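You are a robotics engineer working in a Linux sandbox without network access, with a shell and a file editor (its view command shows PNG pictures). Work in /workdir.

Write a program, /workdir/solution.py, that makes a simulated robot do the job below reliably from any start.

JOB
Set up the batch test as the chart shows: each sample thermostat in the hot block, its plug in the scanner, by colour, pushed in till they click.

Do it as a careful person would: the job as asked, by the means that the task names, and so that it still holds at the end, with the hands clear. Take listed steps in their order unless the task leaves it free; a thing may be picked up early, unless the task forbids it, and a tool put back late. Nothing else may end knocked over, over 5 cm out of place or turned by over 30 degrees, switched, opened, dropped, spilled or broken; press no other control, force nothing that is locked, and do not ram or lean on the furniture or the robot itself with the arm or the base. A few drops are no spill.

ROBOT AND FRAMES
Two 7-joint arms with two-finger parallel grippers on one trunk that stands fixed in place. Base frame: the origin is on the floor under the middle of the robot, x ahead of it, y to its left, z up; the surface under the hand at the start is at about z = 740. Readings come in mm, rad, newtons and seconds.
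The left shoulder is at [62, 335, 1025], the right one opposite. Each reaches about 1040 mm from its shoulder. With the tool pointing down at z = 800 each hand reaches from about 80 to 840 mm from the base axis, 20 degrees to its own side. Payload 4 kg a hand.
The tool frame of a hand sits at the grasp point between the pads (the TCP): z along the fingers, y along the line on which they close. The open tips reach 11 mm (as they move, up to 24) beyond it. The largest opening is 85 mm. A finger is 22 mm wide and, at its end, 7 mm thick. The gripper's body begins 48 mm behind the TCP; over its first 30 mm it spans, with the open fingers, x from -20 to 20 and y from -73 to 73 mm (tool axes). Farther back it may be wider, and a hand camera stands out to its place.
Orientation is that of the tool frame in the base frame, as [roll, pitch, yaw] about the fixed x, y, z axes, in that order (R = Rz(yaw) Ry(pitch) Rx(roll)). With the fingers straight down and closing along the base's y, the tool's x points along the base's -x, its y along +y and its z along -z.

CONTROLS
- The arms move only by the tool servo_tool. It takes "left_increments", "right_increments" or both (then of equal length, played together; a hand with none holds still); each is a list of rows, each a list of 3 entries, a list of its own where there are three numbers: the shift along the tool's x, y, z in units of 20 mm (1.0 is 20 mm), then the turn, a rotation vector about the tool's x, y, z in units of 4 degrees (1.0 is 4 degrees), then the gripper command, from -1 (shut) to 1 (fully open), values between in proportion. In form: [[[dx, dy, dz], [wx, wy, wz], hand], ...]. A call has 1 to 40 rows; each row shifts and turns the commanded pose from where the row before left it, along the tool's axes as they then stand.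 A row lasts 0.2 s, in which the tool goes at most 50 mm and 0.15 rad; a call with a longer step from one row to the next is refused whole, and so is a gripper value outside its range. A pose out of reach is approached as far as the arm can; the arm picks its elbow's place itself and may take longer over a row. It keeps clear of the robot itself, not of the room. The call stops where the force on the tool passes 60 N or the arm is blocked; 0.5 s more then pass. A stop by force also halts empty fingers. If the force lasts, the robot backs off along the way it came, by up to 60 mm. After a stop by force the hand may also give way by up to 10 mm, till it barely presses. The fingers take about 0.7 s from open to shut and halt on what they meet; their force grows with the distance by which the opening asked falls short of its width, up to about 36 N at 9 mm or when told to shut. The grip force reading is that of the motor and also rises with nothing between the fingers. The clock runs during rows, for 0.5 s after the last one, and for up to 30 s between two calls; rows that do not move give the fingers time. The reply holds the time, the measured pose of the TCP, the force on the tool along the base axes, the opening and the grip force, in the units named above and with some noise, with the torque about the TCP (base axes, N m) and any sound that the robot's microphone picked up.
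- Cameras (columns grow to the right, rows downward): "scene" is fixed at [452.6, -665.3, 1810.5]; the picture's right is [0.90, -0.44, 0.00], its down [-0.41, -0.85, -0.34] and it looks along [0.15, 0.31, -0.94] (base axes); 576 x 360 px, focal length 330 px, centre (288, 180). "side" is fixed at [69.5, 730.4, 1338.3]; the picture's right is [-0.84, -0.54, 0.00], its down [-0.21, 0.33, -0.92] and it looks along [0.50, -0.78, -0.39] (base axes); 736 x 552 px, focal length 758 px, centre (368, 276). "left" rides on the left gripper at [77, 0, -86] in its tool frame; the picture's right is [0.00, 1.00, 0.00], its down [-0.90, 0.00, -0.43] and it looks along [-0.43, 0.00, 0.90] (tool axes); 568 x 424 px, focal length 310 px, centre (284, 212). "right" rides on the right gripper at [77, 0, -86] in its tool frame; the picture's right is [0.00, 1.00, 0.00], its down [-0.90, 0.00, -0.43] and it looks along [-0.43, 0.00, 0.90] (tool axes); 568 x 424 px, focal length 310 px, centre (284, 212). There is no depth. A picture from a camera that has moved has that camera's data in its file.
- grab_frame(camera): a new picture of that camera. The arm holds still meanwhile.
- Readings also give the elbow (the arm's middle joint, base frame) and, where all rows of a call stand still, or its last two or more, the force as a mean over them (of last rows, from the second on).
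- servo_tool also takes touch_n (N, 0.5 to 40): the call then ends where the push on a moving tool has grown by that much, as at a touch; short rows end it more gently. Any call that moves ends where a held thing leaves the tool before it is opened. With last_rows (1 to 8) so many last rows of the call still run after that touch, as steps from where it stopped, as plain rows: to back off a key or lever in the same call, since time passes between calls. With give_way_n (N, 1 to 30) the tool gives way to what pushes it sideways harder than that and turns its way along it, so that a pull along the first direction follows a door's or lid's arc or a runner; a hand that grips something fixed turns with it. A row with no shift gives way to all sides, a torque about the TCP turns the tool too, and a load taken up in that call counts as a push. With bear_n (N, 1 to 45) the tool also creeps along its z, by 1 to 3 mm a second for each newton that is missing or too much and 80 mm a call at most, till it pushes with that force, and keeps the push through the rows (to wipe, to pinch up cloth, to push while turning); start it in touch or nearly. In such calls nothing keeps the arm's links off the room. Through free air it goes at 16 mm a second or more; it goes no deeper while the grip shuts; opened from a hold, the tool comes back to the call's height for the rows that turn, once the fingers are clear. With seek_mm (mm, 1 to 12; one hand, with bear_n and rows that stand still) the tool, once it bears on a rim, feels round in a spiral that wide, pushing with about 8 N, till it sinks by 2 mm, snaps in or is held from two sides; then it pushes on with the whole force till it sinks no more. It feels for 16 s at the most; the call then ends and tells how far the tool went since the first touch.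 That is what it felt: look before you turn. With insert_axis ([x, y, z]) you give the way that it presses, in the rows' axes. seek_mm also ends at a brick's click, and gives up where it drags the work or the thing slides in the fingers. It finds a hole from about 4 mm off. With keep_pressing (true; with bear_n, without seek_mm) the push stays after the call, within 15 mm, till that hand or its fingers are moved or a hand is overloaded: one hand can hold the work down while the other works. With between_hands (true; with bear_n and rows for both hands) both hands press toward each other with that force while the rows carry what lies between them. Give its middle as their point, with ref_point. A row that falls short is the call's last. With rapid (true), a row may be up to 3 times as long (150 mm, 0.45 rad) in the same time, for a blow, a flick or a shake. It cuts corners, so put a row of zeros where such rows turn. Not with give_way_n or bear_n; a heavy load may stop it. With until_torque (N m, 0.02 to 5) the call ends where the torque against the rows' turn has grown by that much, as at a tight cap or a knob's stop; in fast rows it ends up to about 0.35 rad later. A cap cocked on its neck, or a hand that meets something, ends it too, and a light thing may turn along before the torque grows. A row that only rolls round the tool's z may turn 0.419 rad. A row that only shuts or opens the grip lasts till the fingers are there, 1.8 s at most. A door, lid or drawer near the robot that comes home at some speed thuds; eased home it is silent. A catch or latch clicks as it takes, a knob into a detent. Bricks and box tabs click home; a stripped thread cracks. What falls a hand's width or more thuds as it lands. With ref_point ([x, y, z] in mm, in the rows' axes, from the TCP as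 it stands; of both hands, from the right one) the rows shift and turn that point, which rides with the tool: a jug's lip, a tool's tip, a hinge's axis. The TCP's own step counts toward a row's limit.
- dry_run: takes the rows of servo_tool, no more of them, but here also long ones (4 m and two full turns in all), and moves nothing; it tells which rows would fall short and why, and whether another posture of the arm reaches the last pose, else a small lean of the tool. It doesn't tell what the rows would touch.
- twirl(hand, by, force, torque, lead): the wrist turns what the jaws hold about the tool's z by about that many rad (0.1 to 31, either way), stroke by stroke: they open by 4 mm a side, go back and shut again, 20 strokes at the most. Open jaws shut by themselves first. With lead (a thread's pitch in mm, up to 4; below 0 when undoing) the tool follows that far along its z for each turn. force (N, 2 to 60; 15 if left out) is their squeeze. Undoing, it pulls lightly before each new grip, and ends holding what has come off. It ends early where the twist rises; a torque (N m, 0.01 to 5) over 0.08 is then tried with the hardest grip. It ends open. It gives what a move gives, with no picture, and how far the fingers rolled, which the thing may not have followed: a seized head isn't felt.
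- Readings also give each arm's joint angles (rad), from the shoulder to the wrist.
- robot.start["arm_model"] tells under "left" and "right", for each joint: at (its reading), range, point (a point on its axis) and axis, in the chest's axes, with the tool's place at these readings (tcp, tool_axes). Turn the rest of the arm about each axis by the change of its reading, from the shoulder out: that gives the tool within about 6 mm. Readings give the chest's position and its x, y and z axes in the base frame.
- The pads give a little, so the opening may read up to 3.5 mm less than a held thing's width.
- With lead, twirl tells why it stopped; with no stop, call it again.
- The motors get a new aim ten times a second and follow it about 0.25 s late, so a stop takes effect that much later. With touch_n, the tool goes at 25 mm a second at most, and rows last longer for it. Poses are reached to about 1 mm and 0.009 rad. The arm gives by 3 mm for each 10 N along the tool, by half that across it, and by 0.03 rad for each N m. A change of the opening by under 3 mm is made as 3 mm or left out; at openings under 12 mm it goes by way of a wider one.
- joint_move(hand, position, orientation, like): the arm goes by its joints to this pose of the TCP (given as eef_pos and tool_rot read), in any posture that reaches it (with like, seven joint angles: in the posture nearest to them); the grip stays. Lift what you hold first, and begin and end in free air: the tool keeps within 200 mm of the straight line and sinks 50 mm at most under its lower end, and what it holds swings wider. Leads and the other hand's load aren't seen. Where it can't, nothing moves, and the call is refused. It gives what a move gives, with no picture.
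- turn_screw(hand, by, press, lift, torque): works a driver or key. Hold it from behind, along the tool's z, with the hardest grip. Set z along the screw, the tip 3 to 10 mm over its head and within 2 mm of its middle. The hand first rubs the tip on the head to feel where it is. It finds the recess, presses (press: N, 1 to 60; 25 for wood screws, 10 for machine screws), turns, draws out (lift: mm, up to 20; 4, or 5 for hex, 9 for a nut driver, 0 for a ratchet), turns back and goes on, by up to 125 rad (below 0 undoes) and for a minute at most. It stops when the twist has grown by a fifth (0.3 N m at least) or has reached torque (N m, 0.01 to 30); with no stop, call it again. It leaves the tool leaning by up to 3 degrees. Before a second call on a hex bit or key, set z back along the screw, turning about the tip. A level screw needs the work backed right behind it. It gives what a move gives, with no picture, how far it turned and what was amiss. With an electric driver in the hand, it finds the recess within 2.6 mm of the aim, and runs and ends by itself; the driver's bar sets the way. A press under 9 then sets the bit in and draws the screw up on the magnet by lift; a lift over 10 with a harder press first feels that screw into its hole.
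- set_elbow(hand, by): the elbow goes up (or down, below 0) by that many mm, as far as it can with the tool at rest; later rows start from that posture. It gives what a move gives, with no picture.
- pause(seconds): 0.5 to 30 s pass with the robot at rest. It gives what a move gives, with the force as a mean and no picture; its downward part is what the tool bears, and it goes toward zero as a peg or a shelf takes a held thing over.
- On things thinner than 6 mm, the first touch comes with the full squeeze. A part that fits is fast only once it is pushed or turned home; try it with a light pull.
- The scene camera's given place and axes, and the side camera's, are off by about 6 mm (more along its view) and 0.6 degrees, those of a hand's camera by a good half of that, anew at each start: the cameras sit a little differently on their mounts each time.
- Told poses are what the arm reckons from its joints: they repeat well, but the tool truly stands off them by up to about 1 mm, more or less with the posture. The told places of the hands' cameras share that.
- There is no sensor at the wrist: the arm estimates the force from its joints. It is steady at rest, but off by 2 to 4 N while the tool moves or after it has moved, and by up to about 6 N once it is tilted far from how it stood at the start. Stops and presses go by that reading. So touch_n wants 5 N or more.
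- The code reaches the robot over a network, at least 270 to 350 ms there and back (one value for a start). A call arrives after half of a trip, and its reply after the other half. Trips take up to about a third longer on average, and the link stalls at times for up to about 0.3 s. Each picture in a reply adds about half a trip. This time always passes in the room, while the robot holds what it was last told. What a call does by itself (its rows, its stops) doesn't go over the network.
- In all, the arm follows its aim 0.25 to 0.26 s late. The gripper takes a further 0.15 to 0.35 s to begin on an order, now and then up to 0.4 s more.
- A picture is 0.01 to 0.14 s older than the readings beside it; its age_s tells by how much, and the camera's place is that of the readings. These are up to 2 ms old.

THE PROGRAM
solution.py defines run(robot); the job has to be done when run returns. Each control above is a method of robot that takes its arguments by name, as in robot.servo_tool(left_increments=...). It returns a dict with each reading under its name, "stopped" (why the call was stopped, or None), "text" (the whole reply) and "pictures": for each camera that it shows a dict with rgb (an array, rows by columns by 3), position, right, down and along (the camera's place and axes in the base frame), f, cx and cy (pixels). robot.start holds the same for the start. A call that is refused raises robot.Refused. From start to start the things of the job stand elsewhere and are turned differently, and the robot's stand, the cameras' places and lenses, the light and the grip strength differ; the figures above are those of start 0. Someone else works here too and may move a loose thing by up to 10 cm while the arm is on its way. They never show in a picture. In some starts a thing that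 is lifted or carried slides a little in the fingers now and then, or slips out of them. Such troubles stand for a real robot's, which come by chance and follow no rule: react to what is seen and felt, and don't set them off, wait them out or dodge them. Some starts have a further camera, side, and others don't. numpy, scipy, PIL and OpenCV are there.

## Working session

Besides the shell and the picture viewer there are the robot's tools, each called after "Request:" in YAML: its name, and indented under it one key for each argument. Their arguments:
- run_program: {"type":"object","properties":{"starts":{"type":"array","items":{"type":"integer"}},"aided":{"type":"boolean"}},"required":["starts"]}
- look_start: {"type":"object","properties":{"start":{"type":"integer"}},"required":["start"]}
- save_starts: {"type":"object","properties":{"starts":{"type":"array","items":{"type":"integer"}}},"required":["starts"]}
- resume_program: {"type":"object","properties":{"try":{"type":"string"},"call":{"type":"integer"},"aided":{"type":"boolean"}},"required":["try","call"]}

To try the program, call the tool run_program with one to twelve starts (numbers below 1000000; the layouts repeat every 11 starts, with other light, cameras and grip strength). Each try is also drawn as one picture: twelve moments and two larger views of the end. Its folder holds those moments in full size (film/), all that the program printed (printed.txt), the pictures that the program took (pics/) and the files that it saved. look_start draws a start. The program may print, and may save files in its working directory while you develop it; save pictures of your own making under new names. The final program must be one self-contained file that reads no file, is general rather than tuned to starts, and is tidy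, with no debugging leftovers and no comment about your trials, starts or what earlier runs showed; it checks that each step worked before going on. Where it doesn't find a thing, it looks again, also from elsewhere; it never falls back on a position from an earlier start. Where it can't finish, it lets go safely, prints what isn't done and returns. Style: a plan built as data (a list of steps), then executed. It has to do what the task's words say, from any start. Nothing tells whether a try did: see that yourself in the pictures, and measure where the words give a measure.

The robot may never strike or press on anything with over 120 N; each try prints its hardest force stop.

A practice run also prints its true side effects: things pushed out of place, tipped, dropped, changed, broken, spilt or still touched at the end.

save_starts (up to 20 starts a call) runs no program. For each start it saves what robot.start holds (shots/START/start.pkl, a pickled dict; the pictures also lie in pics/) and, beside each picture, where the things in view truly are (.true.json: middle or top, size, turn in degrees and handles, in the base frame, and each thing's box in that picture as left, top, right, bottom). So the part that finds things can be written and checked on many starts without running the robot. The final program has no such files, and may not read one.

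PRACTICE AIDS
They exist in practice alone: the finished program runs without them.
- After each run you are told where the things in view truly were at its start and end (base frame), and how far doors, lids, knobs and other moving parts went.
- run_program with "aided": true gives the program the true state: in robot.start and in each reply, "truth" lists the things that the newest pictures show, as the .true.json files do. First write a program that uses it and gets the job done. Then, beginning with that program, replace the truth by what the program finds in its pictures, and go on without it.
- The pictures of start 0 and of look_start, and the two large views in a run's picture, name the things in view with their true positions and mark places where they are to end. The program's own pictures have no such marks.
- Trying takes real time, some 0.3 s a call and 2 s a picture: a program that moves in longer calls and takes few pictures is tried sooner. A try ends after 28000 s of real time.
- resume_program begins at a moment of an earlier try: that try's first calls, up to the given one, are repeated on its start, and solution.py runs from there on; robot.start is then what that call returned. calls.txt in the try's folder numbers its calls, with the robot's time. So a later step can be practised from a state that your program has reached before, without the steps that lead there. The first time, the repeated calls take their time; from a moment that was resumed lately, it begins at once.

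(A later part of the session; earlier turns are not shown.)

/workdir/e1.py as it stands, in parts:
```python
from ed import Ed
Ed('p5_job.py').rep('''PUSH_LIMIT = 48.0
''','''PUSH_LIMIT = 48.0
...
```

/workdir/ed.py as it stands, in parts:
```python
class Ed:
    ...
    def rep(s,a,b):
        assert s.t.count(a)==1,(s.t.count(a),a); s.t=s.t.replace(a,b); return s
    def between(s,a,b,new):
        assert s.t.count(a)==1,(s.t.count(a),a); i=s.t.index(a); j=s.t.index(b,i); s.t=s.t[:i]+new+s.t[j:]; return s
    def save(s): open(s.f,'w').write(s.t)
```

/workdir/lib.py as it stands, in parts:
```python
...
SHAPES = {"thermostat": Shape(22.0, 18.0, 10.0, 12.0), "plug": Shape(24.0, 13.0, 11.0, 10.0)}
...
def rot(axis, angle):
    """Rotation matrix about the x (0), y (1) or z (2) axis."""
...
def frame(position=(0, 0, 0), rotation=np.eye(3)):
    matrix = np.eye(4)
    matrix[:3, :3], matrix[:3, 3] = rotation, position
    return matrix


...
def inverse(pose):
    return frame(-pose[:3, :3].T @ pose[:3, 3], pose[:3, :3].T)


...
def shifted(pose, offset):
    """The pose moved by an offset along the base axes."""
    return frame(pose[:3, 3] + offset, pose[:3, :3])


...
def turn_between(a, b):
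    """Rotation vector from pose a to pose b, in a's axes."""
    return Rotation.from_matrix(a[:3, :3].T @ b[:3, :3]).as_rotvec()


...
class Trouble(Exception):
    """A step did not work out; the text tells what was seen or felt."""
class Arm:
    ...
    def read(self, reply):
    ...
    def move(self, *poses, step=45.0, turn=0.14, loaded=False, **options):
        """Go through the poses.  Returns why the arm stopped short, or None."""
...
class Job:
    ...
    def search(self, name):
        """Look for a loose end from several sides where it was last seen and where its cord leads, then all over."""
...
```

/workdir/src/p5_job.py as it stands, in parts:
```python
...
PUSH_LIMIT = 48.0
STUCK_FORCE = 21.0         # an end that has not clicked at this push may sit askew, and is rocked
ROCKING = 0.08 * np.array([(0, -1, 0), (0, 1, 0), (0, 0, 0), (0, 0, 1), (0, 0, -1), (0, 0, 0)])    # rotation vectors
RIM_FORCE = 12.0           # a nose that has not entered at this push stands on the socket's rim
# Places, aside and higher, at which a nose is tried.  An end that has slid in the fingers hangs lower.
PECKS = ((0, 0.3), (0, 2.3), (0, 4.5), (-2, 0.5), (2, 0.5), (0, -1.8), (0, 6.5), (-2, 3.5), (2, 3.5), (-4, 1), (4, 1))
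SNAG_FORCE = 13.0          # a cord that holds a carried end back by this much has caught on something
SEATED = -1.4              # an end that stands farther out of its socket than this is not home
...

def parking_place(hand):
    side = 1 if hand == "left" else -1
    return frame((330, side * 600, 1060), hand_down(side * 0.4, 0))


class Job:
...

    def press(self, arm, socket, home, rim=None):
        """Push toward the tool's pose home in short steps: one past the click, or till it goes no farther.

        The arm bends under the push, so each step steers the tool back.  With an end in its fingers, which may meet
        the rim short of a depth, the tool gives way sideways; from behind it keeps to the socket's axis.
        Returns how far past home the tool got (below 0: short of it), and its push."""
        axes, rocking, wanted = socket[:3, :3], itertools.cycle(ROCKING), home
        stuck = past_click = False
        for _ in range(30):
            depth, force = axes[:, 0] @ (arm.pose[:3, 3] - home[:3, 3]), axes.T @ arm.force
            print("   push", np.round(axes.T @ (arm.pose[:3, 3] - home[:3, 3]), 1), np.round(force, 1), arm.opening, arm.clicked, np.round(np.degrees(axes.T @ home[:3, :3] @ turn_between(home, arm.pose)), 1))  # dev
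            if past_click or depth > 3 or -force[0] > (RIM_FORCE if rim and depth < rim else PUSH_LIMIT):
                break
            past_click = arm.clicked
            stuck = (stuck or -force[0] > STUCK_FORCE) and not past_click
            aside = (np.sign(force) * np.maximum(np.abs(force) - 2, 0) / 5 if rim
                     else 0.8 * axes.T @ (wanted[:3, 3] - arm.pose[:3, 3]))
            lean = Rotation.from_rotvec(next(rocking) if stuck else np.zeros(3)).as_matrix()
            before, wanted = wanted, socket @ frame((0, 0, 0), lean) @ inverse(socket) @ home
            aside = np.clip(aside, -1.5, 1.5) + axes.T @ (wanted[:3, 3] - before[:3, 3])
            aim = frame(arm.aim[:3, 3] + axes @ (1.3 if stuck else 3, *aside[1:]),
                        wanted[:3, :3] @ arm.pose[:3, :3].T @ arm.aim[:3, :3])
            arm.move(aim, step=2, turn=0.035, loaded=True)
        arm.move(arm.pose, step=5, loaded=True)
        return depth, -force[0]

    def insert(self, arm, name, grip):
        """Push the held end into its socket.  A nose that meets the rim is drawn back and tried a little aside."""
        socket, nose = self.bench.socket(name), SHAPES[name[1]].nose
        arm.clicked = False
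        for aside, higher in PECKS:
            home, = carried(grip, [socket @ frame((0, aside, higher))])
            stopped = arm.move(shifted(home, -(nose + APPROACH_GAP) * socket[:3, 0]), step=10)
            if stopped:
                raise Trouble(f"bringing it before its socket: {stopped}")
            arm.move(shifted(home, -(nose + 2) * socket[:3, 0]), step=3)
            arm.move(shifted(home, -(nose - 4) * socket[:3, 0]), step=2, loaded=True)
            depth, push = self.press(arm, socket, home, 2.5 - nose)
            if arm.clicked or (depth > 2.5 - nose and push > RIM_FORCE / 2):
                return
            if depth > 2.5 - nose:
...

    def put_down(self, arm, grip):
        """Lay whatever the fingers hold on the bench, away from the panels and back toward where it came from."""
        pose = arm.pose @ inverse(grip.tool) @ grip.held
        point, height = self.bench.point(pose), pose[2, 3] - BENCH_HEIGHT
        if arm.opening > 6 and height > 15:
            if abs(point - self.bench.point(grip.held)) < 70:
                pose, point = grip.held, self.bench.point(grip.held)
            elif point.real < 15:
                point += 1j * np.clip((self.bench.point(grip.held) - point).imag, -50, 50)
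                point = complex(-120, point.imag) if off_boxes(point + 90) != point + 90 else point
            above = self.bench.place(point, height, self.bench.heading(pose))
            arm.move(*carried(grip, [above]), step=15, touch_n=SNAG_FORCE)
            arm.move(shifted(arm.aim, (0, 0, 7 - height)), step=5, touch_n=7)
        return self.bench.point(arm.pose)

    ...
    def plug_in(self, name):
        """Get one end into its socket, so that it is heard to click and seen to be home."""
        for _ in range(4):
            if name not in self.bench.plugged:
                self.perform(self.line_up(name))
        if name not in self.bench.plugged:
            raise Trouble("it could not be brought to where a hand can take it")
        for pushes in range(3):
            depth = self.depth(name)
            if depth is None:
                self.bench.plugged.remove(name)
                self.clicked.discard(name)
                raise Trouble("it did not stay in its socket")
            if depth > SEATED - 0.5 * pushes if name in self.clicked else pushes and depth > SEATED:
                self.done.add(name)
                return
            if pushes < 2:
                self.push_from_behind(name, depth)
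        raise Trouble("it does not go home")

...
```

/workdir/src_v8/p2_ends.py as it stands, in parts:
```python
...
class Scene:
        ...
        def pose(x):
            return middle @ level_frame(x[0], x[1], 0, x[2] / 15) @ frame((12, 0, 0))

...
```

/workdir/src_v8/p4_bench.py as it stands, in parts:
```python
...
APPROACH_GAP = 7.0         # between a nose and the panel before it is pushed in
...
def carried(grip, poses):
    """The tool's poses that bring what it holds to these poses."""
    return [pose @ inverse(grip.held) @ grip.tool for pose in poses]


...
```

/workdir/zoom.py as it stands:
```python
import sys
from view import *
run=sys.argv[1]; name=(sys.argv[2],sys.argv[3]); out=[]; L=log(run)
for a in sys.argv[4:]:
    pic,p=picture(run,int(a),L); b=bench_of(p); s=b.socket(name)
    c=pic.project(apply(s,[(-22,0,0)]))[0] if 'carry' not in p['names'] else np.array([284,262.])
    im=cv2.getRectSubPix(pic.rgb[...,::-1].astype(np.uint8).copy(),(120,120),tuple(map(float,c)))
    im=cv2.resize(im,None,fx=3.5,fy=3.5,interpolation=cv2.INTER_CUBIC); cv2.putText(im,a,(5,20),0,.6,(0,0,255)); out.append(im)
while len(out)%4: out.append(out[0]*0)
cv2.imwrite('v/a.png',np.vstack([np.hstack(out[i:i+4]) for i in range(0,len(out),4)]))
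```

Request:
run_program:
  starts: [82,85,79,77]

```text
start 82: the program ran to its end; ended at 1578 s after 789 calls; force stops 0; side effects: none; picture: runs/038_start82/film.png
truly, at the start (base frame, mm): red test lead middle [539.0, -195.0, 740.0]; red sample thermostat middle [643.0, -251.0, 746.0], turned -129.0 degrees; red test plug middle [615.0, -284.0, 745.0], turned -129.0 degrees; orange test lead middle [403.0, -466.0, 742.0]; orange sample thermostat middle [560.0, -304.0, 745.0], turned -44.0 degrees; orange test plug middle [246.0, -629.0, 745.0], turned 136.0 degrees; yellow test lead middle [723.0, -300.0, 742.0]; yellow sample thermostat middle [828.0, -347.0, 745.0], turned -125.0 degrees; yellow test plug middle [801.0, -382.0, 745.0], turned -125.0 degrees; green test lead middle [229.0, -821.0, 742.0]; green sample thermostat middle [318.0, -899.0, 745.0], turned -142.0 degrees; green test plug middle [282.0, -924.0, 745.0], turned -142.0 degrees; blue test lead middle [360.0, -446.0, 742.0]; blue sample thermostat middle [507.0, -273.0, 745.0], turned -40.0 degrees; blue test plug middle [214.0, -618.0, 745.0], turned 140.0 degrees; white test lead middle [185.0, -646.0, 742.0]
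truly, at the end (base frame, mm): red test lead middle [500.0, -407.0, 758.0]; red sample thermostat middle [658.0, -360.0, 785.0], turned -135.0 degrees; red test plug middle [451.0, -563.0, 785.0], turned -136.0 degrees; orange test lead middle [471.0, -442.0, 755.0]; orange sample thermostat middle [625.0, -388.0, 785.0], turned -132.0 degrees; orange test plug middle [424.0, -591.0, 785.0], turned -135.0 degrees; yellow test lead middle [457.0, -476.0, 768.0]; yellow sample thermostat middle [598.0, -419.0, 785.0], turned -137.0 degrees; yellow test plug middle [396.0, -618.0, 785.0], turned -133.0 degrees; green test lead middle [427.0, -509.0, 767.0]; green sample thermostat middle [568.0, -449.0, 785.0], turned -136.0 degrees; green test plug middle [370.0, -644.0, 785.0], turned -134.0 degrees; blue test lead middle [386.0, -503.0, 753.0]; blue sample thermostat middle [539.0, -479.0, 785.0], turned -135.0 degrees; blue test plug middle [343.0, -671.0, 785.0], turned -137.0 degrees; white test lead middle [356.0, -558.0, 760.0]
plug_in orange thermostat: moving it to a better place: stopped in row 5 (right hand): the force on the tool c
plug_in orange thermostat: no hand can get at it
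plug_in orange thermostat: no hand can get at it
plug_in orange thermostat: no hand can get at it
plug_in orange thermostat: moving it to a better place: stopped in row 7 (right hand): the force on the tool c
plug_in orange thermostat: moving it to a better place: stopped in row 6 (left hand): the force on the tool ch
plug_in orange thermostat: moving it to a better place: stopped in row 5 (right hand): the force on the tool c
Not done: orange thermostat

start 85: the program ran to its end; ended at 1329 s after 709 calls; force stops 0; side effects: none; picture: runs/038_start85/film.png
truly, at the start (base frame, mm): red test lead middle [741.0, -212.0, 742.0]; red sample thermostat middle [842.0, -258.0, 745.0], turned -110.0 degrees; red test plug middle [825.0, -298.0, 745.0], turned -110.0 degrees; orange test lead middle [484.0, -419.0, 742.0]; orange sample thermostat middle [652.0, -271.0, 745.0], turned -46.0 degrees; orange test plug middle [330.0, -584.0, 745.0], turned 132.0 degrees; yellow test lead middle [946.0, -138.0, 742.0]; yellow sample thermostat middle [982.0, -247.0, 745.0], turned -172.0 degrees; yellow test plug middle [939.0, -251.0, 745.0], turned -172.0 degrees; green test lead middle [160.0, -622.0, 742.0]; green sample thermostat middle [258.0, -689.0, 745.0], turned -135.0 degrees; green test plug middle [226.0, -718.0, 745.0], turned -135.0 degrees; blue test lead middle [533.0, -371.0, 742.0]; blue sample thermostat middle [659.0, -185.0, 745.0], turned -35.0 degrees; blue test plug middle [408.0, -557.0, 745.0], turned 146.0 degrees; white test lead middle [275.0, -582.0, 742.0]
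truly, at the end (base frame, mm): red test lead middle [570.0, -339.0, 758.0]; red sample thermostat middle [728.0, -290.0, 785.0], turned -135.0 degrees; red test plug middle [521.0, -493.0, 785.0], turned -135.0 degrees; orange test lead middle [538.0, -389.0, 755.0]; orange sample thermostat middle [698.0, -320.0, 785.0], turned -134.0 degrees; orange test plug middle [494.0, -520.0, 785.0], turned -135.0 degrees; yellow test lead middle [528.0, -406.0, 770.0]; yellow sample thermostat middle [669.0, -349.0, 785.0], turned -135.0 degrees; yellow test plug middle [467.0, -547.0, 785.0], turned -135.0 degrees; green test lead middle [504.0, -437.0, 772.0]; green sample thermostat middle [639.0, -378.0, 785.0], turned -135.0 degrees; green test plug middle [440.0, -574.0, 785.0], turned -134.0 degrees; blue test lead middle [473.0, -430.0, 754.0]; blue sample thermostat middle [610.0, -409.0, 785.0], turned -135.0 degrees; blue test plug middle [414.0, -600.0, 785.0], turned -137.0 degrees; white test lead middle [448.0, -494.0, 769.0]
INSPECT yellow thermostat -1.5
All twelve ends are plugged in.

start 79: the program ran to its end; ended at 1463 s after 877 calls; force stops 0; side effects: none; picture: runs/038_start79/film.png
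truly, at the start (base frame, mm): red test lead middle [589.0, -193.0, 742.0]; red sample thermostat middle [686.0, -262.0, 745.0], turned -136.0 degrees; red test plug middle [652.0, -291.0, 745.0], turned -136.0 degrees; orange test lead middle [402.0, -517.0, 742.0]; orange sample thermostat middle [582.0, -381.0, 745.0], turned -53.0 degrees; orange test plug middle [221.0, -653.0, 745.0], turned 127.0 degrees; yellow test lead middle [700.0, -199.0, 742.0]; yellow sample thermostat middle [762.0, -285.0, 745.0], turned -139.0 degrees; yellow test plug middle [727.0, -312.0, 745.0], turned -139.0 degrees; green test lead middle [47.0, -772.0, 742.0]; green sample thermostat middle [166.0, -774.0, 745.0], turned -101.0 degrees; green test plug middle [155.0, -816.0, 745.0], turned -102.0 degrees; blue test lead middle [387.0, -401.0, 742.0]; blue sample thermostat middle [520.0, -218.0, 745.0], turned -36.0 degrees; blue test plug middle [254.0, -583.0, 745.0], turned 144.0 degrees; white test lead middle [247.0, -796.0, 742.0]
truly, at the end (base frame, mm): red test lead middle [518.0, -432.0, 772.0]; red sample thermostat middle [657.0, -361.0, 785.0], turned -133.0 degrees; red test plug middle [451.0, -564.0, 784.0], turned -38.0 degrees; orange test lead middle [487.0, -472.0, 754.0]; orange sample thermostat middle [628.0, -390.0, 785.0], turned -135.0 degrees; orange test plug middle [424.0, -591.0, 785.0], turned -135.0 degrees; yellow test lead middle [465.0, -490.0, 763.0]; yellow sample thermostat middle [598.0, -420.0, 785.0], turned -133.0 degrees; yellow test plug middle [397.0, -617.0, 785.0], turned -135.0 degrees; green test lead middle [441.0, -515.0, 767.0]; green sample thermostat middle [568.0, -450.0, 785.0], turned -133.0 degrees; green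 test plug middle [370.0, -644.0, 785.0], turned -137.0 degrees; blue test lead middle [397.0, -503.0, 753.0]; blue sample thermostat middle [539.0, -479.0, 785.0], turned -135.0 degrees; blue test plug middle [343.0, -671.0, 785.0], turned -135.0 degrees; white test lead middle [378.0, -568.0, 765.0]
plug_in red plug: its nose did not find the socket
plug_in red plug: its nose did not find the socket
plug_in red plug: its nose did not find the socket
plug_in red plug: its nose did not find the socket
plug_in red plug: its nose did not find the socket
All twelve ends are plugged in.

start 77: the program ran to its end; ended at 1009 s after 542 calls; force stops 0; side effects: none; picture: runs/038_start77/film.png
truly, at the start (base frame, mm): red test lead middle [530.0, 29.0, 741.0]; red sample thermostat middle [646.0, 3.0, 745.0], turned -113.0 degrees; red test plug middle [627.0, -36.0, 745.0], turned -113.0 degrees; orange test lead middle [686.0, -289.0, 742.0]; orange sample thermostat middle [691.0, -63.0, 745.0], turned -1.0 degrees; orange test plug middle [679.0, -515.0, 745.0], turned 178.0 degrees; yellow test lead middle [705.0, -2.0, 742.0]; yellow sample thermostat middle [819.0, 13.0, 745.0], turned -93.0 degrees; yellow test plug middle [815.0, -30.0, 745.0], turned -93.0 degrees; green test lead middle [597.0, -808.0, 742.0]; green sample thermostat middle [674.0, -718.0, 745.0], turned -51.0 degrees; green test plug middle [700.0, -754.0, 745.0], turned -52.0 degrees; blue test lead middle [584.0, -337.0, 742.0]; blue sample thermostat middle [569.0, -111.0, 745.0], turned 4.0 degrees; blue test plug middle [599.0, -562.0, 745.0], turned -176.0 degrees; white test lead middle [564.0, -648.0, 742.0]
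truly, at the end (base frame, mm): red test lead middle [659.0, -240.0, 764.0]; red sample thermostat middle [720.0, -90.0, 785.0], turned -90.0 degrees; red test plug middle [717.0, -380.0, 785.0], turned -90.0 degrees; orange test lead middle [668.0, -277.0, 753.0]; orange sample thermostat middle [719.0, -132.0, 785.0], turned -88.0 degrees; orange test plug middle [717.0, -418.0, 785.0], turned -90.0 degrees; yellow test lead middle [666.0, -322.0, 765.0]; yellow sample thermostat middle [720.0, -174.0, 785.0], turned -90.0 degrees; yellow test plug middle [717.0, -456.0, 784.0], turned -90.0 degrees; green test lead middle [643.0, -358.0, 759.0]; green sample thermostat middle [720.0, -216.0, 785.0], turned -90.0 degrees; green test plug middle [717.0, -495.0, 785.0], turned -88.0 degrees; blue test lead middle [633.0, -375.0, 753.0]; blue sample thermostat middle [720.0, -258.0, 785.0], turned -90.0 degrees; blue test plug middle [717.0, -531.0, 785.0], turned -94.0 degrees; white test lead middle [644.0, -437.0, 756.0]
All twelve ends are plugged in.
```

```bash
cd /workdir && cat > pushstat2.py <<'E'
import glob,re,sys,numpy as np
np.set_printoptions(precision=1,suppress=True,linewidth=200)
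for run in sorted(sum((glob.glob(f'runs/{r}_start*') for r in sys.argv[1:] if r!='-q'),[])):
    t=open(run+'/dev.txt').read().split('\n'); cur=None; line=''; print(run[5:])
    def flush():
        global line
        if line and ('-q' not in sys.argv or len(re.findall(r'\(',line))>1 or 'C)' not in line or 'r' in line.split('(')[1].split(')')[0]): print('  ',line)
        line=''
    for l in t+['end']:
        m=re.match(r'   push \[(.*?)\] \[(.*?)\] (\S+) (\w+)',l)
        if m:
            cur=(cur or [])+[[*map(float,m.group(1).split()),*map(float,m.group(2).split()),m.group(4)=='True']]; continue
        if l.startswith('   .') and 'press' in l: continue
        if cur:
            a=np.array(cur); pre=a[a[:,6]==0]; rocks=int((np.maximum.accumulate(-pre[:,3])>21).sum()) if len(pre) else 0
            line+=' (%.0fN%s x%.1f%s)'%(-pre[:,3].min() if len(pre) else 0,' r%d'%rocks if rocks else '',a[-1,0],' C' if a[-1,6] else ''); cur=None
        m=re.search(r"plug_in', arguments=\(\('(\w+)', '(\w+)'",l)
        if m: flush(); line=m.group(1)[:3]+m.group(2)[0]
        if l.startswith('  cocked'): line+=' '+l.split(')')[1].strip()
        if l.startswith('  brace'): line+=' b%.2f'%float(l.split()[-1])
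        m=re.match(r" depths \w+ \{'\w+': (?:np.float64\()?([-\w.]+)\)?\}$",l)
        if m: line+=' d='+m.group(1)
    flush()
E
python pushstat2.py 038 | cut -c1-230
```

```text
038_start77
   orap [7. 0.] (22N r1 x0.3 C) d=-0.25
   orat [0. 6.] (25N r5 x2.8 C) d=-1.0
   blut [-6.  0.] (22N r3 x1.1 C) d=-1.0
   blup [ 0. -6.] (28N r4 x-1.1 C) d=-0.25
   whit [6. 4.] (22N r1 x1.0 C) d=-0.75
   whip [9. 0.] (22N r1 x-0.1 C) d=0.0
   redt [ 5. -5.] (29N r4 x2.2 C) d=0.5
   redp [7. 0.] (22N r1 x-0.6 C) d=-0.5
   yelt [0. 6.] (25N r5 x4.1 C) d=-2.25 d=-2.5 b0.44 b0.44 (50N r13 x2.3) d=-0.5
   yelp [-6.  0.] (26N r2 x-0.4 C) d=-1.0
   gret [ 0. -6.] (27N r4 x1.7 C) d=-1.5 d=-1.75 b0.54 b0.54 (52N r14 x1.3) d=-0.5
   grep [6. 4.] (22N r1 x0.3 C) d=-0.5
038_start79
   orap [7. 0.] (26N r1 x-1.5 C) d=0.0
   orat [0. 6.] (16N x-0.6 C) d=-0.25
   blut [-6.  0.] (26N r2 x3.3 C) d=-0.5
   blup [ 0. -6.] (25N r4 x-0.3 C) d=-0.25
   redt [6. 4.] (24N r5 x1.1 C) d=-0.5
   redp [9. 0.] (14N x-7.7) (14N x-7.6) (24N r2 x-7.9) (23N r2 x-7.8) (14N x-7.5) (14N x-10.0) (14N x-10.1) (25N r2 x-7.8) (13N x-7.6) (14N x-9.9) (13N x-10.0)
   redp [ 5. -5.] (14N x-8.7) (13N x-8.8) (14N x-11.3) (12N x-8.6) (14N x-8.7) (16N x-8.7) (13N x-11.4) (14N x-11.4) (13N x-11.2) (13N x-11.4) (12N x-11.5)
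   redp [7. 0.] (14N x-8.4) (14N x-8.2) (12N x-10.7) (14N x-8.0) (17N x-8.3) (15N x-8.2) (12N x-10.8) (17N x-8.2) (15N x-7.9) (12N x-10.4) (16N x-10.4)
   yelt [0. 6.] (28N r5 x1.5 C) d=-0.75
   yelp [-6.  0.] (15N x-0.1 C) d=-1.0
   grep [ 0. -6.] (26N r4 x-1.2 C) d=-0.25
   gret [6. 4.] (22N r5 x1.6 C) d=-0.75
   whip [9. 0.] (23N r3 x-1.0 C) d=0.5
   whit [ 5. -5.] (25N r4 x0.6 C) d=-0.25
   redp [7. 0.] (16N x-8.7) (15N x-9.1) (14N x-11.1) (14N x-9.0) (14N x-8.8) (15N x-8.9) (13N x-11.5) (13N x-11.2) (15N x-8.6) (15N x-11.4) (14N x-8.8)
   redp [0. 6.] (15N x-7.9) (15N x-7.8) (13N x-10.5) (14N x-8.0) (16N x-8.1) (15N x-7.8) (14N x-10.5) (13N x-7.8) (14N x-8.0) (14N x-10.6) (14N x-10.3)
   redp [-6.  0.] (26N r2 x-0.7 C) d=-1.0
038_start82
   orap [7. 0.] (21N r1 x-0.3 C) d=-0.25
   orat [0. 6.] (39N r24 x1.6)
   orat
   orat
   blut [-6.  0.] (26N r2 x1.9 C) d=-0.5
   blup [ 0. -6.] (21N x-0.8 C) d=-0.5
   whip [6. 4.] (25N r1 x-1.0 C) d=0.0
   whit [9. 0.] (21N r1 x0.9 C) d=-0.75
   redp [ 5. -5.] (23N r1 x-1.1 C) d=-0.5
   redt [7. 0.] (18N x0.6 C) d=-0.25
   grep [0. 6.] (24N r5 x-0.6 C) d=0.0
   gret [-6.  0.] (23N r2 x3.1 C) d=-1.25
   yelt [ 0. -6.] (24N r4 x1.2 C) d=-1.0
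   yelp [6. 4.] (23N r1 x-1.3 C) d=-0.5
   orat
   orat
   orat
   orat
   orat
   orat
   orat
   orat
   orat
038_start85
   orap [7. 0.] (24N r1 x-0.9 C) d=-0.25
   orat [0. 6.] (42N r25 x1.9) d=-4.25 d=-4.0 b0.35 b0.35 (15N x0.4 C) d=-0.5
   blut [-6.  0.] (22N r5 x3.2 C) d=-1.5 d=-1.5 b0.20 b0.20 (48N r10 x0.7) d=-0.5
   blup [ 0. -6.] (13N x-8.0) (14N x-7.9) (16N x-8.0) (13N x-9.0) (26N r4 x-1.5 C) d=-0.75
   whip [6. 4.] (25N r5 x-0.3 C) d=0.25
   whit [9. 0.] (22N r3 x2.4 C) d=-0.25
   redt [ 5. -5.] (42N r24 x-0.2) d=-3.0 d=-3.0 b0.25 b0.25 (13N x0.4 C) d=0.0
   redp [7. 0.] (24N r1 x-0.7 C) d=-0.25
   grep [0. 6.] (24N r5 x1.5 C) d=-1.25
   gret [-6.  0.] (21N r3 x2.1 C) d=-1.25
   yelt [ 0. -6.] (23N r4 x2.0 C) d=-1.25
   yelp [6. 4.] (24N r1 x-1.5 C) d=-0.5
   yelt d=-1.75 d=-1.5 b0.55 b0.55 (44N r24 x0.6) d=-0.5
```

```bash
cd /workdir && a=$(grep -n "cocked ('orange', 'thermostat')" runs/038_start82/dev.txt | head -1 | cut -d: -f1); sed -n "$((a-3)),$((a+48))p" runs/038_start82/dev.txt | cut -c1-170; grep -n "'red', 'plug') plan\|cocked ('red', 'plug\|in hand" runs/038_start79/dev.txt | grep -A2 "plan" | cut -c1-150;  grep -B2 "cocked ('red', 'plug" runs/038_start79/dev.txt | grep picture | cut -c1-60
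```

```text
   .76 picture right plug_in/line_up/confirm/picture_from None
   .85 picture right plug_in/perform/take_home/carry None
  in hand -1.0 0.0 17.9 [ 1.6 -1.5  1.1]
  cocked ('orange', 'thermostat') [0. 6.]
   push [-10.3  -0.2  -0.3] [-2.1 -0.9  0. ] 17.9 False [-0.1  0.2  0.3]
   push [-7.5 -0.  -0.1] [-2.6 -0.6 -0.1] 17.9 False [ 0.1  0.2 -0.1]
   push [-7.2  0.1  0. ] [-6.6 -1.2  1. ] 17.9 False [-0.1  0.3  0. ]
   push [-7.1  0.2 -0.1] [-11.5  -3.3   3. ] 17.9 False [-0.2  0.1  0. ]
   push [-6.7  0.2 -0.3] [-15.6  -2.6   4.4] 17.9 False [0.1 0.2 0.2]
   push [-6.4  0.4 -0.1] [-19.6  -3.    3.8] 17.9 False [-0.   0.6 -0.1]
   push [-6.2  0.4 -0.2] [-23.3  -3.    4.6] 17.9 False [-0.1  0.2 -0. ]
   push [-5.4  0.6 -1.6] [-25.9  -2.7   5.6] 17.9 False [ 0.1 -4.5 -0. ]
   push [-1.5  1.   1.1] [-18.3  -0.9   0.4] 17.9 False [ 0.   4.1 -0.4]
   push [-2.3  0.7 -0.3] [-22.8  -1.5   2.3] 18.5 False [0.1 0.6 0. ]
   push [-1.9  0.2 -0.6] [-23.3   1.1   1.6] 19.6 False [ 0.2 -0.   4.2]
   push [ 1.6  2.4 -0.6] [-20.1  -0.7  -0.6] 17.9 False [-0.5 -0.3 -3.7]
   push [ 1.3  2.  -0.5] [-23.    0.1   0.6] 17.9 False [-0.1  0.  -2. ]
   push [-0.4  1.3 -1.6] [-27.6  -1.5   3. ] 18.9 False [ 0.8 -4.   0.2]
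   push [2.2 1.7 0.8] [-24.7   0.7   1.9] 18.9 False [-0.5  3.9  0.2]
   push [1.1 1.5 0. ] [-28.9  -1.4   3.6] 18.9 False [0.2 0.7 0.2]
   push [ 0.1  0.9 -0.4] [-30.2  -0.1   3.9] 20.0 False [-0.1  0.   4.3]
   push [ 1.4  2.4 -0.3] [-31.2  -2.    3.6] 17.9 False [-0.7 -0.1 -2.9]
   push [ 1.4  1.8 -0.1] [-32.2   2.    3.6] 18.5 False [-0.2  0.3 -1.7]
   push [-0.1  1.4 -1.4] [-35.2   2.3   4.1] 18.9 False [ 0.7 -3.8 -0.1]
   push [2.3 1.7 1. ] [-32.3   0.2   1.4] 18.9 False [-0.1  3.6  0. ]
   push [1.5 1.6 0.2] [-32.7   1.5   3. ] 18.9 False [0.  1.4 0.3]
   push [-0.1  0.7 -0.1] [-36.6   4.3   4.2] 20.0 False [ 0.2 -0.   4.7]
   push [1.4 2.5 0. ] [-35.1   1.6   3.8] 17.9 False [-0.9 -0.1 -3.2]
   push [1.6 2.  0.1] [-36.5   5.4   4.4] 18.5 False [-0.2 -0.1 -1.7]
   push [-0.2  1.2 -1.2] [-39.    3.8   6.8] 18.9 False [ 0.6 -3.9 -0.1]
   push [2.4 1.8 1.5] [-35.2   3.3   2.7] 18.9 False [-0.4  4.  -0.1]
   push [1.1 1.5 0.7] [-36.1   5.4   4.5] 18.9 False [0.2 1.3 0.4]
   push [0.1 1.  0.2] [-38.5   6.    6.3] 20.0 False [-0.  -0.3  4.8]
   .117 servo_tool right plug_in/perform/take_home/_insert/insert/press/move 217.1 [617.8, -380.6, 808.4] 17.9 [-0.6, -0.5, 3.3] stopped in row 5 (right hand): the arm wa
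   push [1.6 2.8 0.1] [-0.1 -0.8  3.3] 17.9 False [-1.2  0.  -3.5]
   .120 servo_tool right plug_in/perform/take_home/put_down/move 221.0 [616.8, -380.7, 808.9] 17.9 [0.8, -0.4, 1.5] stopped in row 2 (right hand): the force on the tool c
   .121 servo_tool right plug_in/perform/take_home/put_down/move 222.4 [616.9, -380.8, 809.0] 18.5 [0.3, -0.3, 1.8] stopped in row 2 (right hand): the force on the tool c
   .127 picture right plug_in/perform/take_home/look_at None
plug_in orange thermostat: it gave way in the fingers
 order Step(action='plug_in', arguments=(('orange', 'thermostat'),), failures=1) []
  ('orange', 'thermostat') plan right draw (-66+36j) heading 61 tilt 10 opening 24 cost 0.9 route 0.63 [-140.+36.j] z 18
   .130 picture right plug_in/line_up/confirm/picture_from None
  pinched anew 0.0
  pinched anew 0.4
   .149 servo_tool right plug_in/perform/draw/relay/move 269.8 [559.6, -355.2, 781.9] 0.0 [3.6, -1.9, 0.4] stopped in row 6 (right hand): the force on the tool changed by
  relaid stopped in row 6 (right hand): the force on the tool changed by as much as was asked; the commanded pose now lies on the row's line, as far along as the tool got
   .156 picture right plug_in/perform/draw/relay None
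plug_in orange thermostat: moving it to a better place: stopped in row 6 (right hand): the force on the tool changed by as much as was asked; the commanded pose now lies 
 order Step(action='plug_in', arguments=(('orange', 'thermostat'),), failures=2) []
  ('orange', 'thermostat') plan right draw (-69+37j) heading 46 tilt 10 opening 24 cost 0.8 route 0.58 [-140.+37.j] z 18
   .159 picture right plug_in/line_up/confirm/picture_from None
  pinched anew 0.8
133:  ('red', 'plug') plan right take_home (-51+151j) heading -1 tilt 20 opening 27 cost 0.0 route 0.05 [-57.+121.j -75. +33.j -75.-185.j] z 62
136:  in hand 0.0 0.0 12.9 [0.9 1.8 0.3]
137:  cocked ('red', 'plug') [9. 0.]
193:  ('red', 'plug') plan right take_home (-120-131j) heading -2 tilt 15 opening 27 cost 1.8 route 0.00 [-70.-185.j -50.-185.j] z 62
196:  in hand 0.0 0.0 12.9 [-1.6  1.6  0.8]
197:  cocked ('red', 'plug') [ 5. -5.]
239:  ('red', 'plug') plan right take_home (-119-131j) heading -5 tilt 15 opening 27 cost 2.5 route 0.00 [-70.-185.j -50.-185.j] z 62
242:  in hand 0.0 0.0 12.9 [ 0.3  2.5 -0.1]
243:  cocked ('red', 'plug') [7. 0.]
--
438:  ('red', 'plug') plan right take_home (-121-130j) heading -1 tilt 15 opening 27 cost 1.0 route 0.00 [-70.-185.j -50.-185.j] z 62
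441:  in hand 0.0 0.0 12.9 [-0.3  1.6  0.4]
442:  cocked ('red', 'plug') [7. 0.]
486:  ('red', 'plug') plan right take_home (-119-134j) heading -1 tilt 15 opening 27 cost 1.0 route 0.00 [-70.-185.j -50.-185.j] z 62
489:  in hand 0.0 0.0 13.3 [0.2 2.1 0.5]
490:  cocked ('red', 'plug') [0. 6.]
534:  ('red', 'plug') plan right shift (-119-133j) heading 96 tilt 12 opening 50 cost 0.5 route 1.52 [-123.-15.j] z 26
538:  ('red', 'plug') plan right take_home (-115-46j) heading -58 tilt 20 opening 27 cost 0.0 route 0.00 [-70.-185.j -50.-185.j] z 62
541:  in hand 0.0 0.0 11.0 [0.  2.1 0.7]
542:  cocked ('red', 'plug') [-6.  0.]
   .209 picture right plug_in/perform/take_home/carry None
   .303 picture right plug_in/perform/take_home/carry None
   .383 picture right plug_in/perform/take_home/carry None
   .672 picture right plug_in/perform/take_home/carry None
   .754 picture right plug_in/perform/take_home/carry None
   .853 picture right plug_in/perform/take_home/carry None
```

```bash
cd /workdir && python zoom.py 038_start79 red plug 209 303 383 672 754 853; sed -n 197,238p runs/038_start79/dev.txt | cut -c1-100 | head -24
```

```text
  cocked ('red', 'plug') [ 5. -5.]
   push [-9.6  0.3 -1. ] [-5.8  2.5 -0.3] 12.9 False [0.1 0.4 0.1]
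   push [-8.8  0.6 -1. ] [-8.8  2.5  0.9] 12.9 False [-0.2  0.5 -0.3]
   push [-8.7  0.5 -1.4] [-14.4   1.5   3.3] 12.9 False [-0.2 -0.1 -0.1]
  rim 0 0.3
   push [-9.   0.6 -2.7] [-4.4  1.3 -3.8] 12.9 False [-0.2  0.8  0.1]
   push [-9.2  0.4 -3. ] [-7.6  1.9 -1.6] 12.9 False [ 0.4  0.1 -0.1]
   push [-8.8  0.6 -2.9] [-12.6   2.2   0.3] 12.9 False [-0.3  0.6  0.2]
  rim 0 2.3
   push [-11.4  -0.7  -0.3] [-9.   1.   1.9] 12.9 False [-0.2  0.6  0.2]
   push [-11.3  -0.6  -0.4] [-14.1   2.    3.8] 12.9 False [ 0.1  0.6 -0.2]
  rim 0 4.5
   push [-9.8  2.5 -0.8] [-5.2  3.5  3.2] 12.9 False [0.3 0.6 0.4]
   push [-9.   2.3 -1.2] [-8.   5.6  0.8] 12.9 False [-0.1  0.1  0.1]
   push [-8.6  2.6 -1.2] [-12.5   3.5   3.9] 12.9 False [-0.2  0.4 -0.1]
  rim -2 0.5
   push [-9.3 -1.  -0.7] [-5.2 -0.6  2.1] 12.9 False [-0.4  0.7 -0.2]
   push [-9.  -1.6 -1.1] [-8.8 -0.2  3.1] 12.9 False [0.3 0.1 0.1]
   push [-8.7 -1.5 -1. ] [-14.1  -1.5   5.4] 12.9 False [-0.   0.6  0.1]
  rim 2 0.5
   push [-8.8  0.3  1.2] [-6.9  1.5  7.1] 12.9 False [0.  0.4 0.1]
   push [-8.7  0.3  1.1] [-10.    1.8   4.2] 12.9 False [-0.2  0.3  0.3]
   push [-8.7  0.3  1.1] [-15.9   2.3   6.3] 12.9 False [ 0.2  0.3 -0.2]
  rim 0 -1.8
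```

View /workdir/v/a.png

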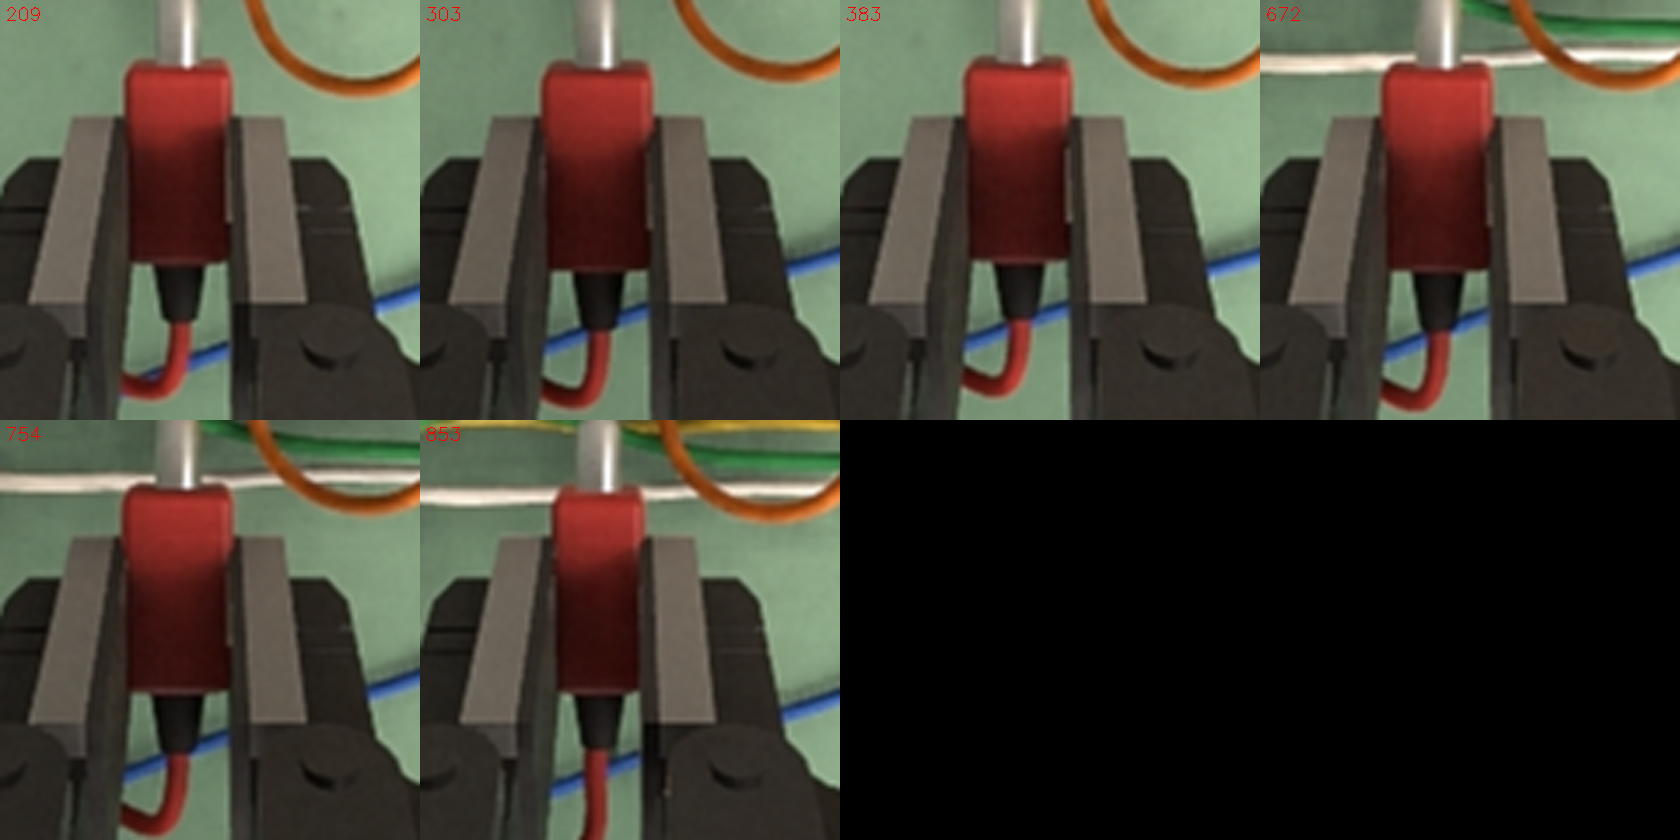

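```bash
cd /workdir && cat > e2.py <<'E'
from ed import Ed
Ed('p5_job.py').between('ROCKING = 0.08','RIM_FORCE = 12','''ROCKING = [size * np.array(lean) for size in (0.08, 0.12)                       # pitch and yaw
           for lean in ((-1, 0), (1, 0), (0, 0), (0, 1), (0, -1), (0, 0))]
''').between('# Places, aside and higher','SNAG_FORCE = 13','''# How a nose is tried: aside, higher, pitch and yaw.  An end that has slid in the fingers hangs lower.
PECKS = ((0, 0.3, 0, 0), (0, 2.3, 0, 0), (0, 4.5, 0, 0), (-2, 0.5, 0, 0), (2, 0.5, 0, 0), (0, -1.8, 0, 0),
         (0, 1.5, -0.11, 0), (0, 4.5, -0.14, 0), (-1, 0.3, 0, -0.1), (1, 0.3, 0, 0.1), (0, -1, 0.1, 0),
         (0, 6.5, 0, 0), (-2, 3.5, 0, 0), (2, 3.5, 0, 0), (-4, 1, 0, 0), (4, 1, 0, 0))
''').rep('''def parking_place(hand):''','''def leaning(socket, pitch, yaw):
    """The change of a pose when it is turned about a socket's mouth."""
    return socket @ frame(rotation=rot(2, yaw) @ rot(1, pitch)) @ inverse(socket)


def parking_place(hand):''').between('    def press(self','    def put_down(','''    def press(self, arm, socket, home, rim=None):
        """Push toward the tool's pose home in short steps: one past the click, or till it goes no farther.

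        The arm bends under the push, so each step steers the tool back.  With an end in its fingers, which may meet
        the rim short of a depth, the tool gives way sideways; from behind it keeps to the socket's axis.
        Returns how far past home the end got (below 0: short of it), and whether it bore against something."""
        axes, rocking, wanted = socket[:3, :3], itertools.cycle(ROCKING), home
        stuck = past_click = False
        for _ in range(24):
            depth, force = (inverse(socket) @ arm.pose @ inverse(home) @ socket)[0, 3], axes.T @ arm.force
            print("   push", np.round([depth, *(axes.T @ (arm.pose[:3, 3] - home[:3, 3]))[1:]], 1), np.round(force, 1), arm.opening, arm.clicked, np.round(np.degrees(axes.T @ home[:3, :3] @ turn_between(home, arm.pose)), 1))  # dev
            stuck |= -force[0] > STUCK_FORCE
            if past_click or depth > 3 or -force[0] > (RIM_FORCE if rim and depth < rim else PUSH_LIMIT):
                break
            past_click, before = arm.clicked, wanted
            rock = stuck and not past_click
            if rock:
                wanted = leaning(socket, *next(rocking)) @ home
            aside = (np.sign(force) * np.maximum(np.abs(force) - 2, 0) / 5 if rim
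                     else 0.8 * axes.T @ (before[:3, 3] - arm.pose[:3, 3]))
            step = axes @ (1.3 if rock else 3, *np.clip(aside[1:], -1.5, 1.5)) + wanted[:3, 3] - before[:3, 3]
            arm.move(frame(arm.aim[:3, 3] + step, wanted[:3, :3] @ arm.pose[:3, :3].T @ arm.aim[:3, :3]),
                     step=2, turn=0.035, loaded=True)
        arm.move(arm.pose, step=5, loaded=True)
        return depth, stuck or -force[0] > RIM_FORCE / 2

    def insert(self, arm, name, grip):
        """Push the held end into its socket.  A nose that meets the rim is drawn back and tried a little aside."""
        socket, nose = self.bench.socket(name), SHAPES[name[1]].nose
        arm.clicked = False
        for aside, higher, *lean in PECKS:
            home, = carried(grip, [socket @ frame((0, aside, higher))])
            home = leaning(socket @ frame((nose, aside, higher)), *lean) @ home
            stopped = arm.move(shifted(home, -(nose + APPROACH_GAP) * socket[:3, 0]), step=10)
            if stopped:
                raise Trouble(f"bringing it before its socket: {stopped}")
            arm.move(shifted(home, -(nose + 2) * socket[:3, 0]), step=3)
            arm.move(shifted(home, -(nose - 4) * socket[:3, 0]), step=2, loaded=True)
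            depth, bore = self.press(arm, socket, home, 2.5 - nose)
            if arm.clicked or (depth > 2.5 - nose and bore):
                return
            if depth > 2.5 - nose:
                raise Trouble("it gave way in the fingers")
            print("  rim", aside, higher, lean)  # dev
        raise Trouble("its nose did not find the socket")

''').rep('''def leaning(socket, pitch, yaw):
    """The change of a pose when it is turned about a socket's mouth."""
    return socket @ frame(rotation=rot(2, yaw) @ rot(1, pitch)) @ inverse(socket)''','''def leaning(pivot, pitch, yaw):
    """The change of a pose when it is turned about a level frame's origin."""
    return pivot @ frame(rotation=rot(2, yaw) @ rot(1, pitch)) @ inverse(pivot)''').rep('''        for _ in range(4):
            if name not in self.bench.plugged:
                self.perform''','''        if name not in self.bench.plugged and "take_home" in self.tried[name] and self.depth(name) is not None:
            self.bench.ends.pop(name, None)                    # it has stayed in its socket after all
            self.bench.plugged.add(name)
        for _ in range(4):
            if name not in self.bench.plugged:
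                self.perform''').save()
E
python e2.py; grep -n "def pose_of" -A8 src/p4_bench.py; grep -n "def note" -A42 src/p4_bench.py; grep -n "def depth_in_socket" -A28 src/p2_ends.py
```

```text
78:    def pose_of(self, name):
79-        """Where an end is, or None if that is not known."""
80-        return self.socket(name) if name in self.plugged else self.ends[name].pose if name in self.ends else None
81-
82-    def note(self, picture):
83-        """Take in a picture; returns the loose ends that it shows well, by name."""
84-        solids = [box_corners(self.panels[kind], kind, 1.0) for kind in KINDS]
85-        solids += [end_corners(self.socket(name), name[1]) for name in self.plugged]
86-        scene = Scene(picture, self.panels["thermostat"], solids)
82:    def note(self, picture):
83-        """Take in a picture; returns the loose ends that it shows well, by name."""
84-        solids = [box_corners(self.panels[kind], kind, 1.0) for kind in KINDS]
85-        solids += [end_corners(self.socket(name), name[1]) for name in self.plugged]
86-        scene = Scene(picture, self.panels["thermostat"], solids)
87-        found = scene.find_ends([name for name in NAMES if name not in self.plugged])
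88-        found = {name: end for name, end in found.items()
89-                 if self.room(end.pose[None, :3, 3]) > 0 and inland(self.point(end.pose, -10)) > -20}
90-        for name, end in list(self.ends.items()):
91-            if scene.shows(end_corners(end.pose, name[1]), picture.focal, 5):
92-                self.lose(name)
93-        plain = {name: end for name, end in found.items() if scene.shows(end_top(end.pose, name[1]), picture.focal, 20)}
94-        for name, end in found.items():
95-            if end.score + 0.25 * (name in plain) > self.ends.get(name, end._replace(score=0)).score:
96-                self.ends[name] = end
97-        for name, end in plain.items():
98-            self.beneath[name] = {colour for colour in COLOURS if not scene.lies_over(colour, end)}
99-        seen, cells = scene.cords([*found.values(), *self.ends.values()])
100-        self.cells[seen] = cells[seen]
101-        self.cells[(cells == BARE) & (inland(PLAN_VIEW) < 0)] = UNSEEN
102-        self.courses.clear()
103-        return plain
104-
105-    def lose(self, name):
106-        if name in self.ends:
107-            self.lost[name] = self.point(self.ends.pop(name).pose)
108-
109-    def foresee(self, name, chain):
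110-        """Take a lead to lie along a chain that begins at the named end, until a picture tells better."""
111-        index = COLOURS.index(name[0])
112-        self.cells[self.cells == index] = BARE
113-        self.cells.flat[cell_at(evenly(chain[2:-2], 600))] = index
114-        for colours in self.beneath.values():
115-            colours.discard(name[0])
116-        for one, points in ((name, chain), (partner(name), chain[::-1])):
117-            pose = self.pose_of(one)
118-            if one not in self.plugged and (pose is None or abs(self.point(pose) - points[0]) > 10):
119-                self.ends[one], self.beneath[one] = self.end_along(one, points), set(COLOURS)
120-        self.courses.clear()
121-
122-    def end_along(self, name, chain):
123-        """The end that a chain begins with, as a guess."""
124-        return End(name, self.place(chain[0], SHAPES[name[1]].height / 2, np.angle(chain[0] - chain[2])), 0.0)
130:    def depth_in_socket(self, name, socket):
131-        """How far an end stands past its place in a socket (below 0: short of it), or None if it is not there."""
132-        depths = np.arange(-13, 3, 0.25)
133-        scores = self.body_likeness(name, socket, [frame((depth, 0, 0)) for depth in depths])
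134-        return depths[scores.argmax()] if scores.max() > 0.13 else None
135-
136-    def slip(self, name, pose):
137-        """The change of a held end from the pose where it should be; no change unless that shows clearly."""
138-        slips = itertools.product(np.radians(range(-12, 13, 2)), np.arange(-12, 12, 0.5))
139-        changes = [np.eye(4)] + [skewed(yaw, ahead) for yaw, ahead in slips]
140-        scores = self.body_likeness(name, pose, changes)
141-        return changes[scores.argmax() if scores.max() > max(scores[0] + 0.07, 0.15) else 0]
142-
143-    def fit_end(self, name, spot, on_edge=False):
144-        """The best pose of an end on the bench whose painted part lies about at a spot."""
145-        colour, kind = name
146-        z = self.hot_block[2, 3] + (SHAPES[kind].width if on_edge else SHAPES[kind].height) / 2
147-        reach = (-8, -4, 0, 4, 8) if colour == "white" else (-3, 0, 3)
148-        tries = np.array([level_frame(*spot, z, yaw) for yaw in np.radians(np.arange(0, 360, 10))])
149-        offsets = np.array([frame((12 + x, y, 0)) for x in reach for y in (-2, 0, 2)])
150-        tries = (tries[:, None] @ offsets).reshape(-1, 4, 4)
151-        scores = self.likeness(COARSE_MODELS[kind, on_edge], colour, tries)
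152-        if scores.max() < 0.25:
153-            return End(name, tries[0], 0.0)
154-        middle = tries[scores.argmax()] @ frame((-12, 0, 0))
155-
156-        def pose(x):
157-            return middle @ level_frame(x[0], x[1], 0, x[2] / 15) @ frame((12, 0, 0))
158-
```

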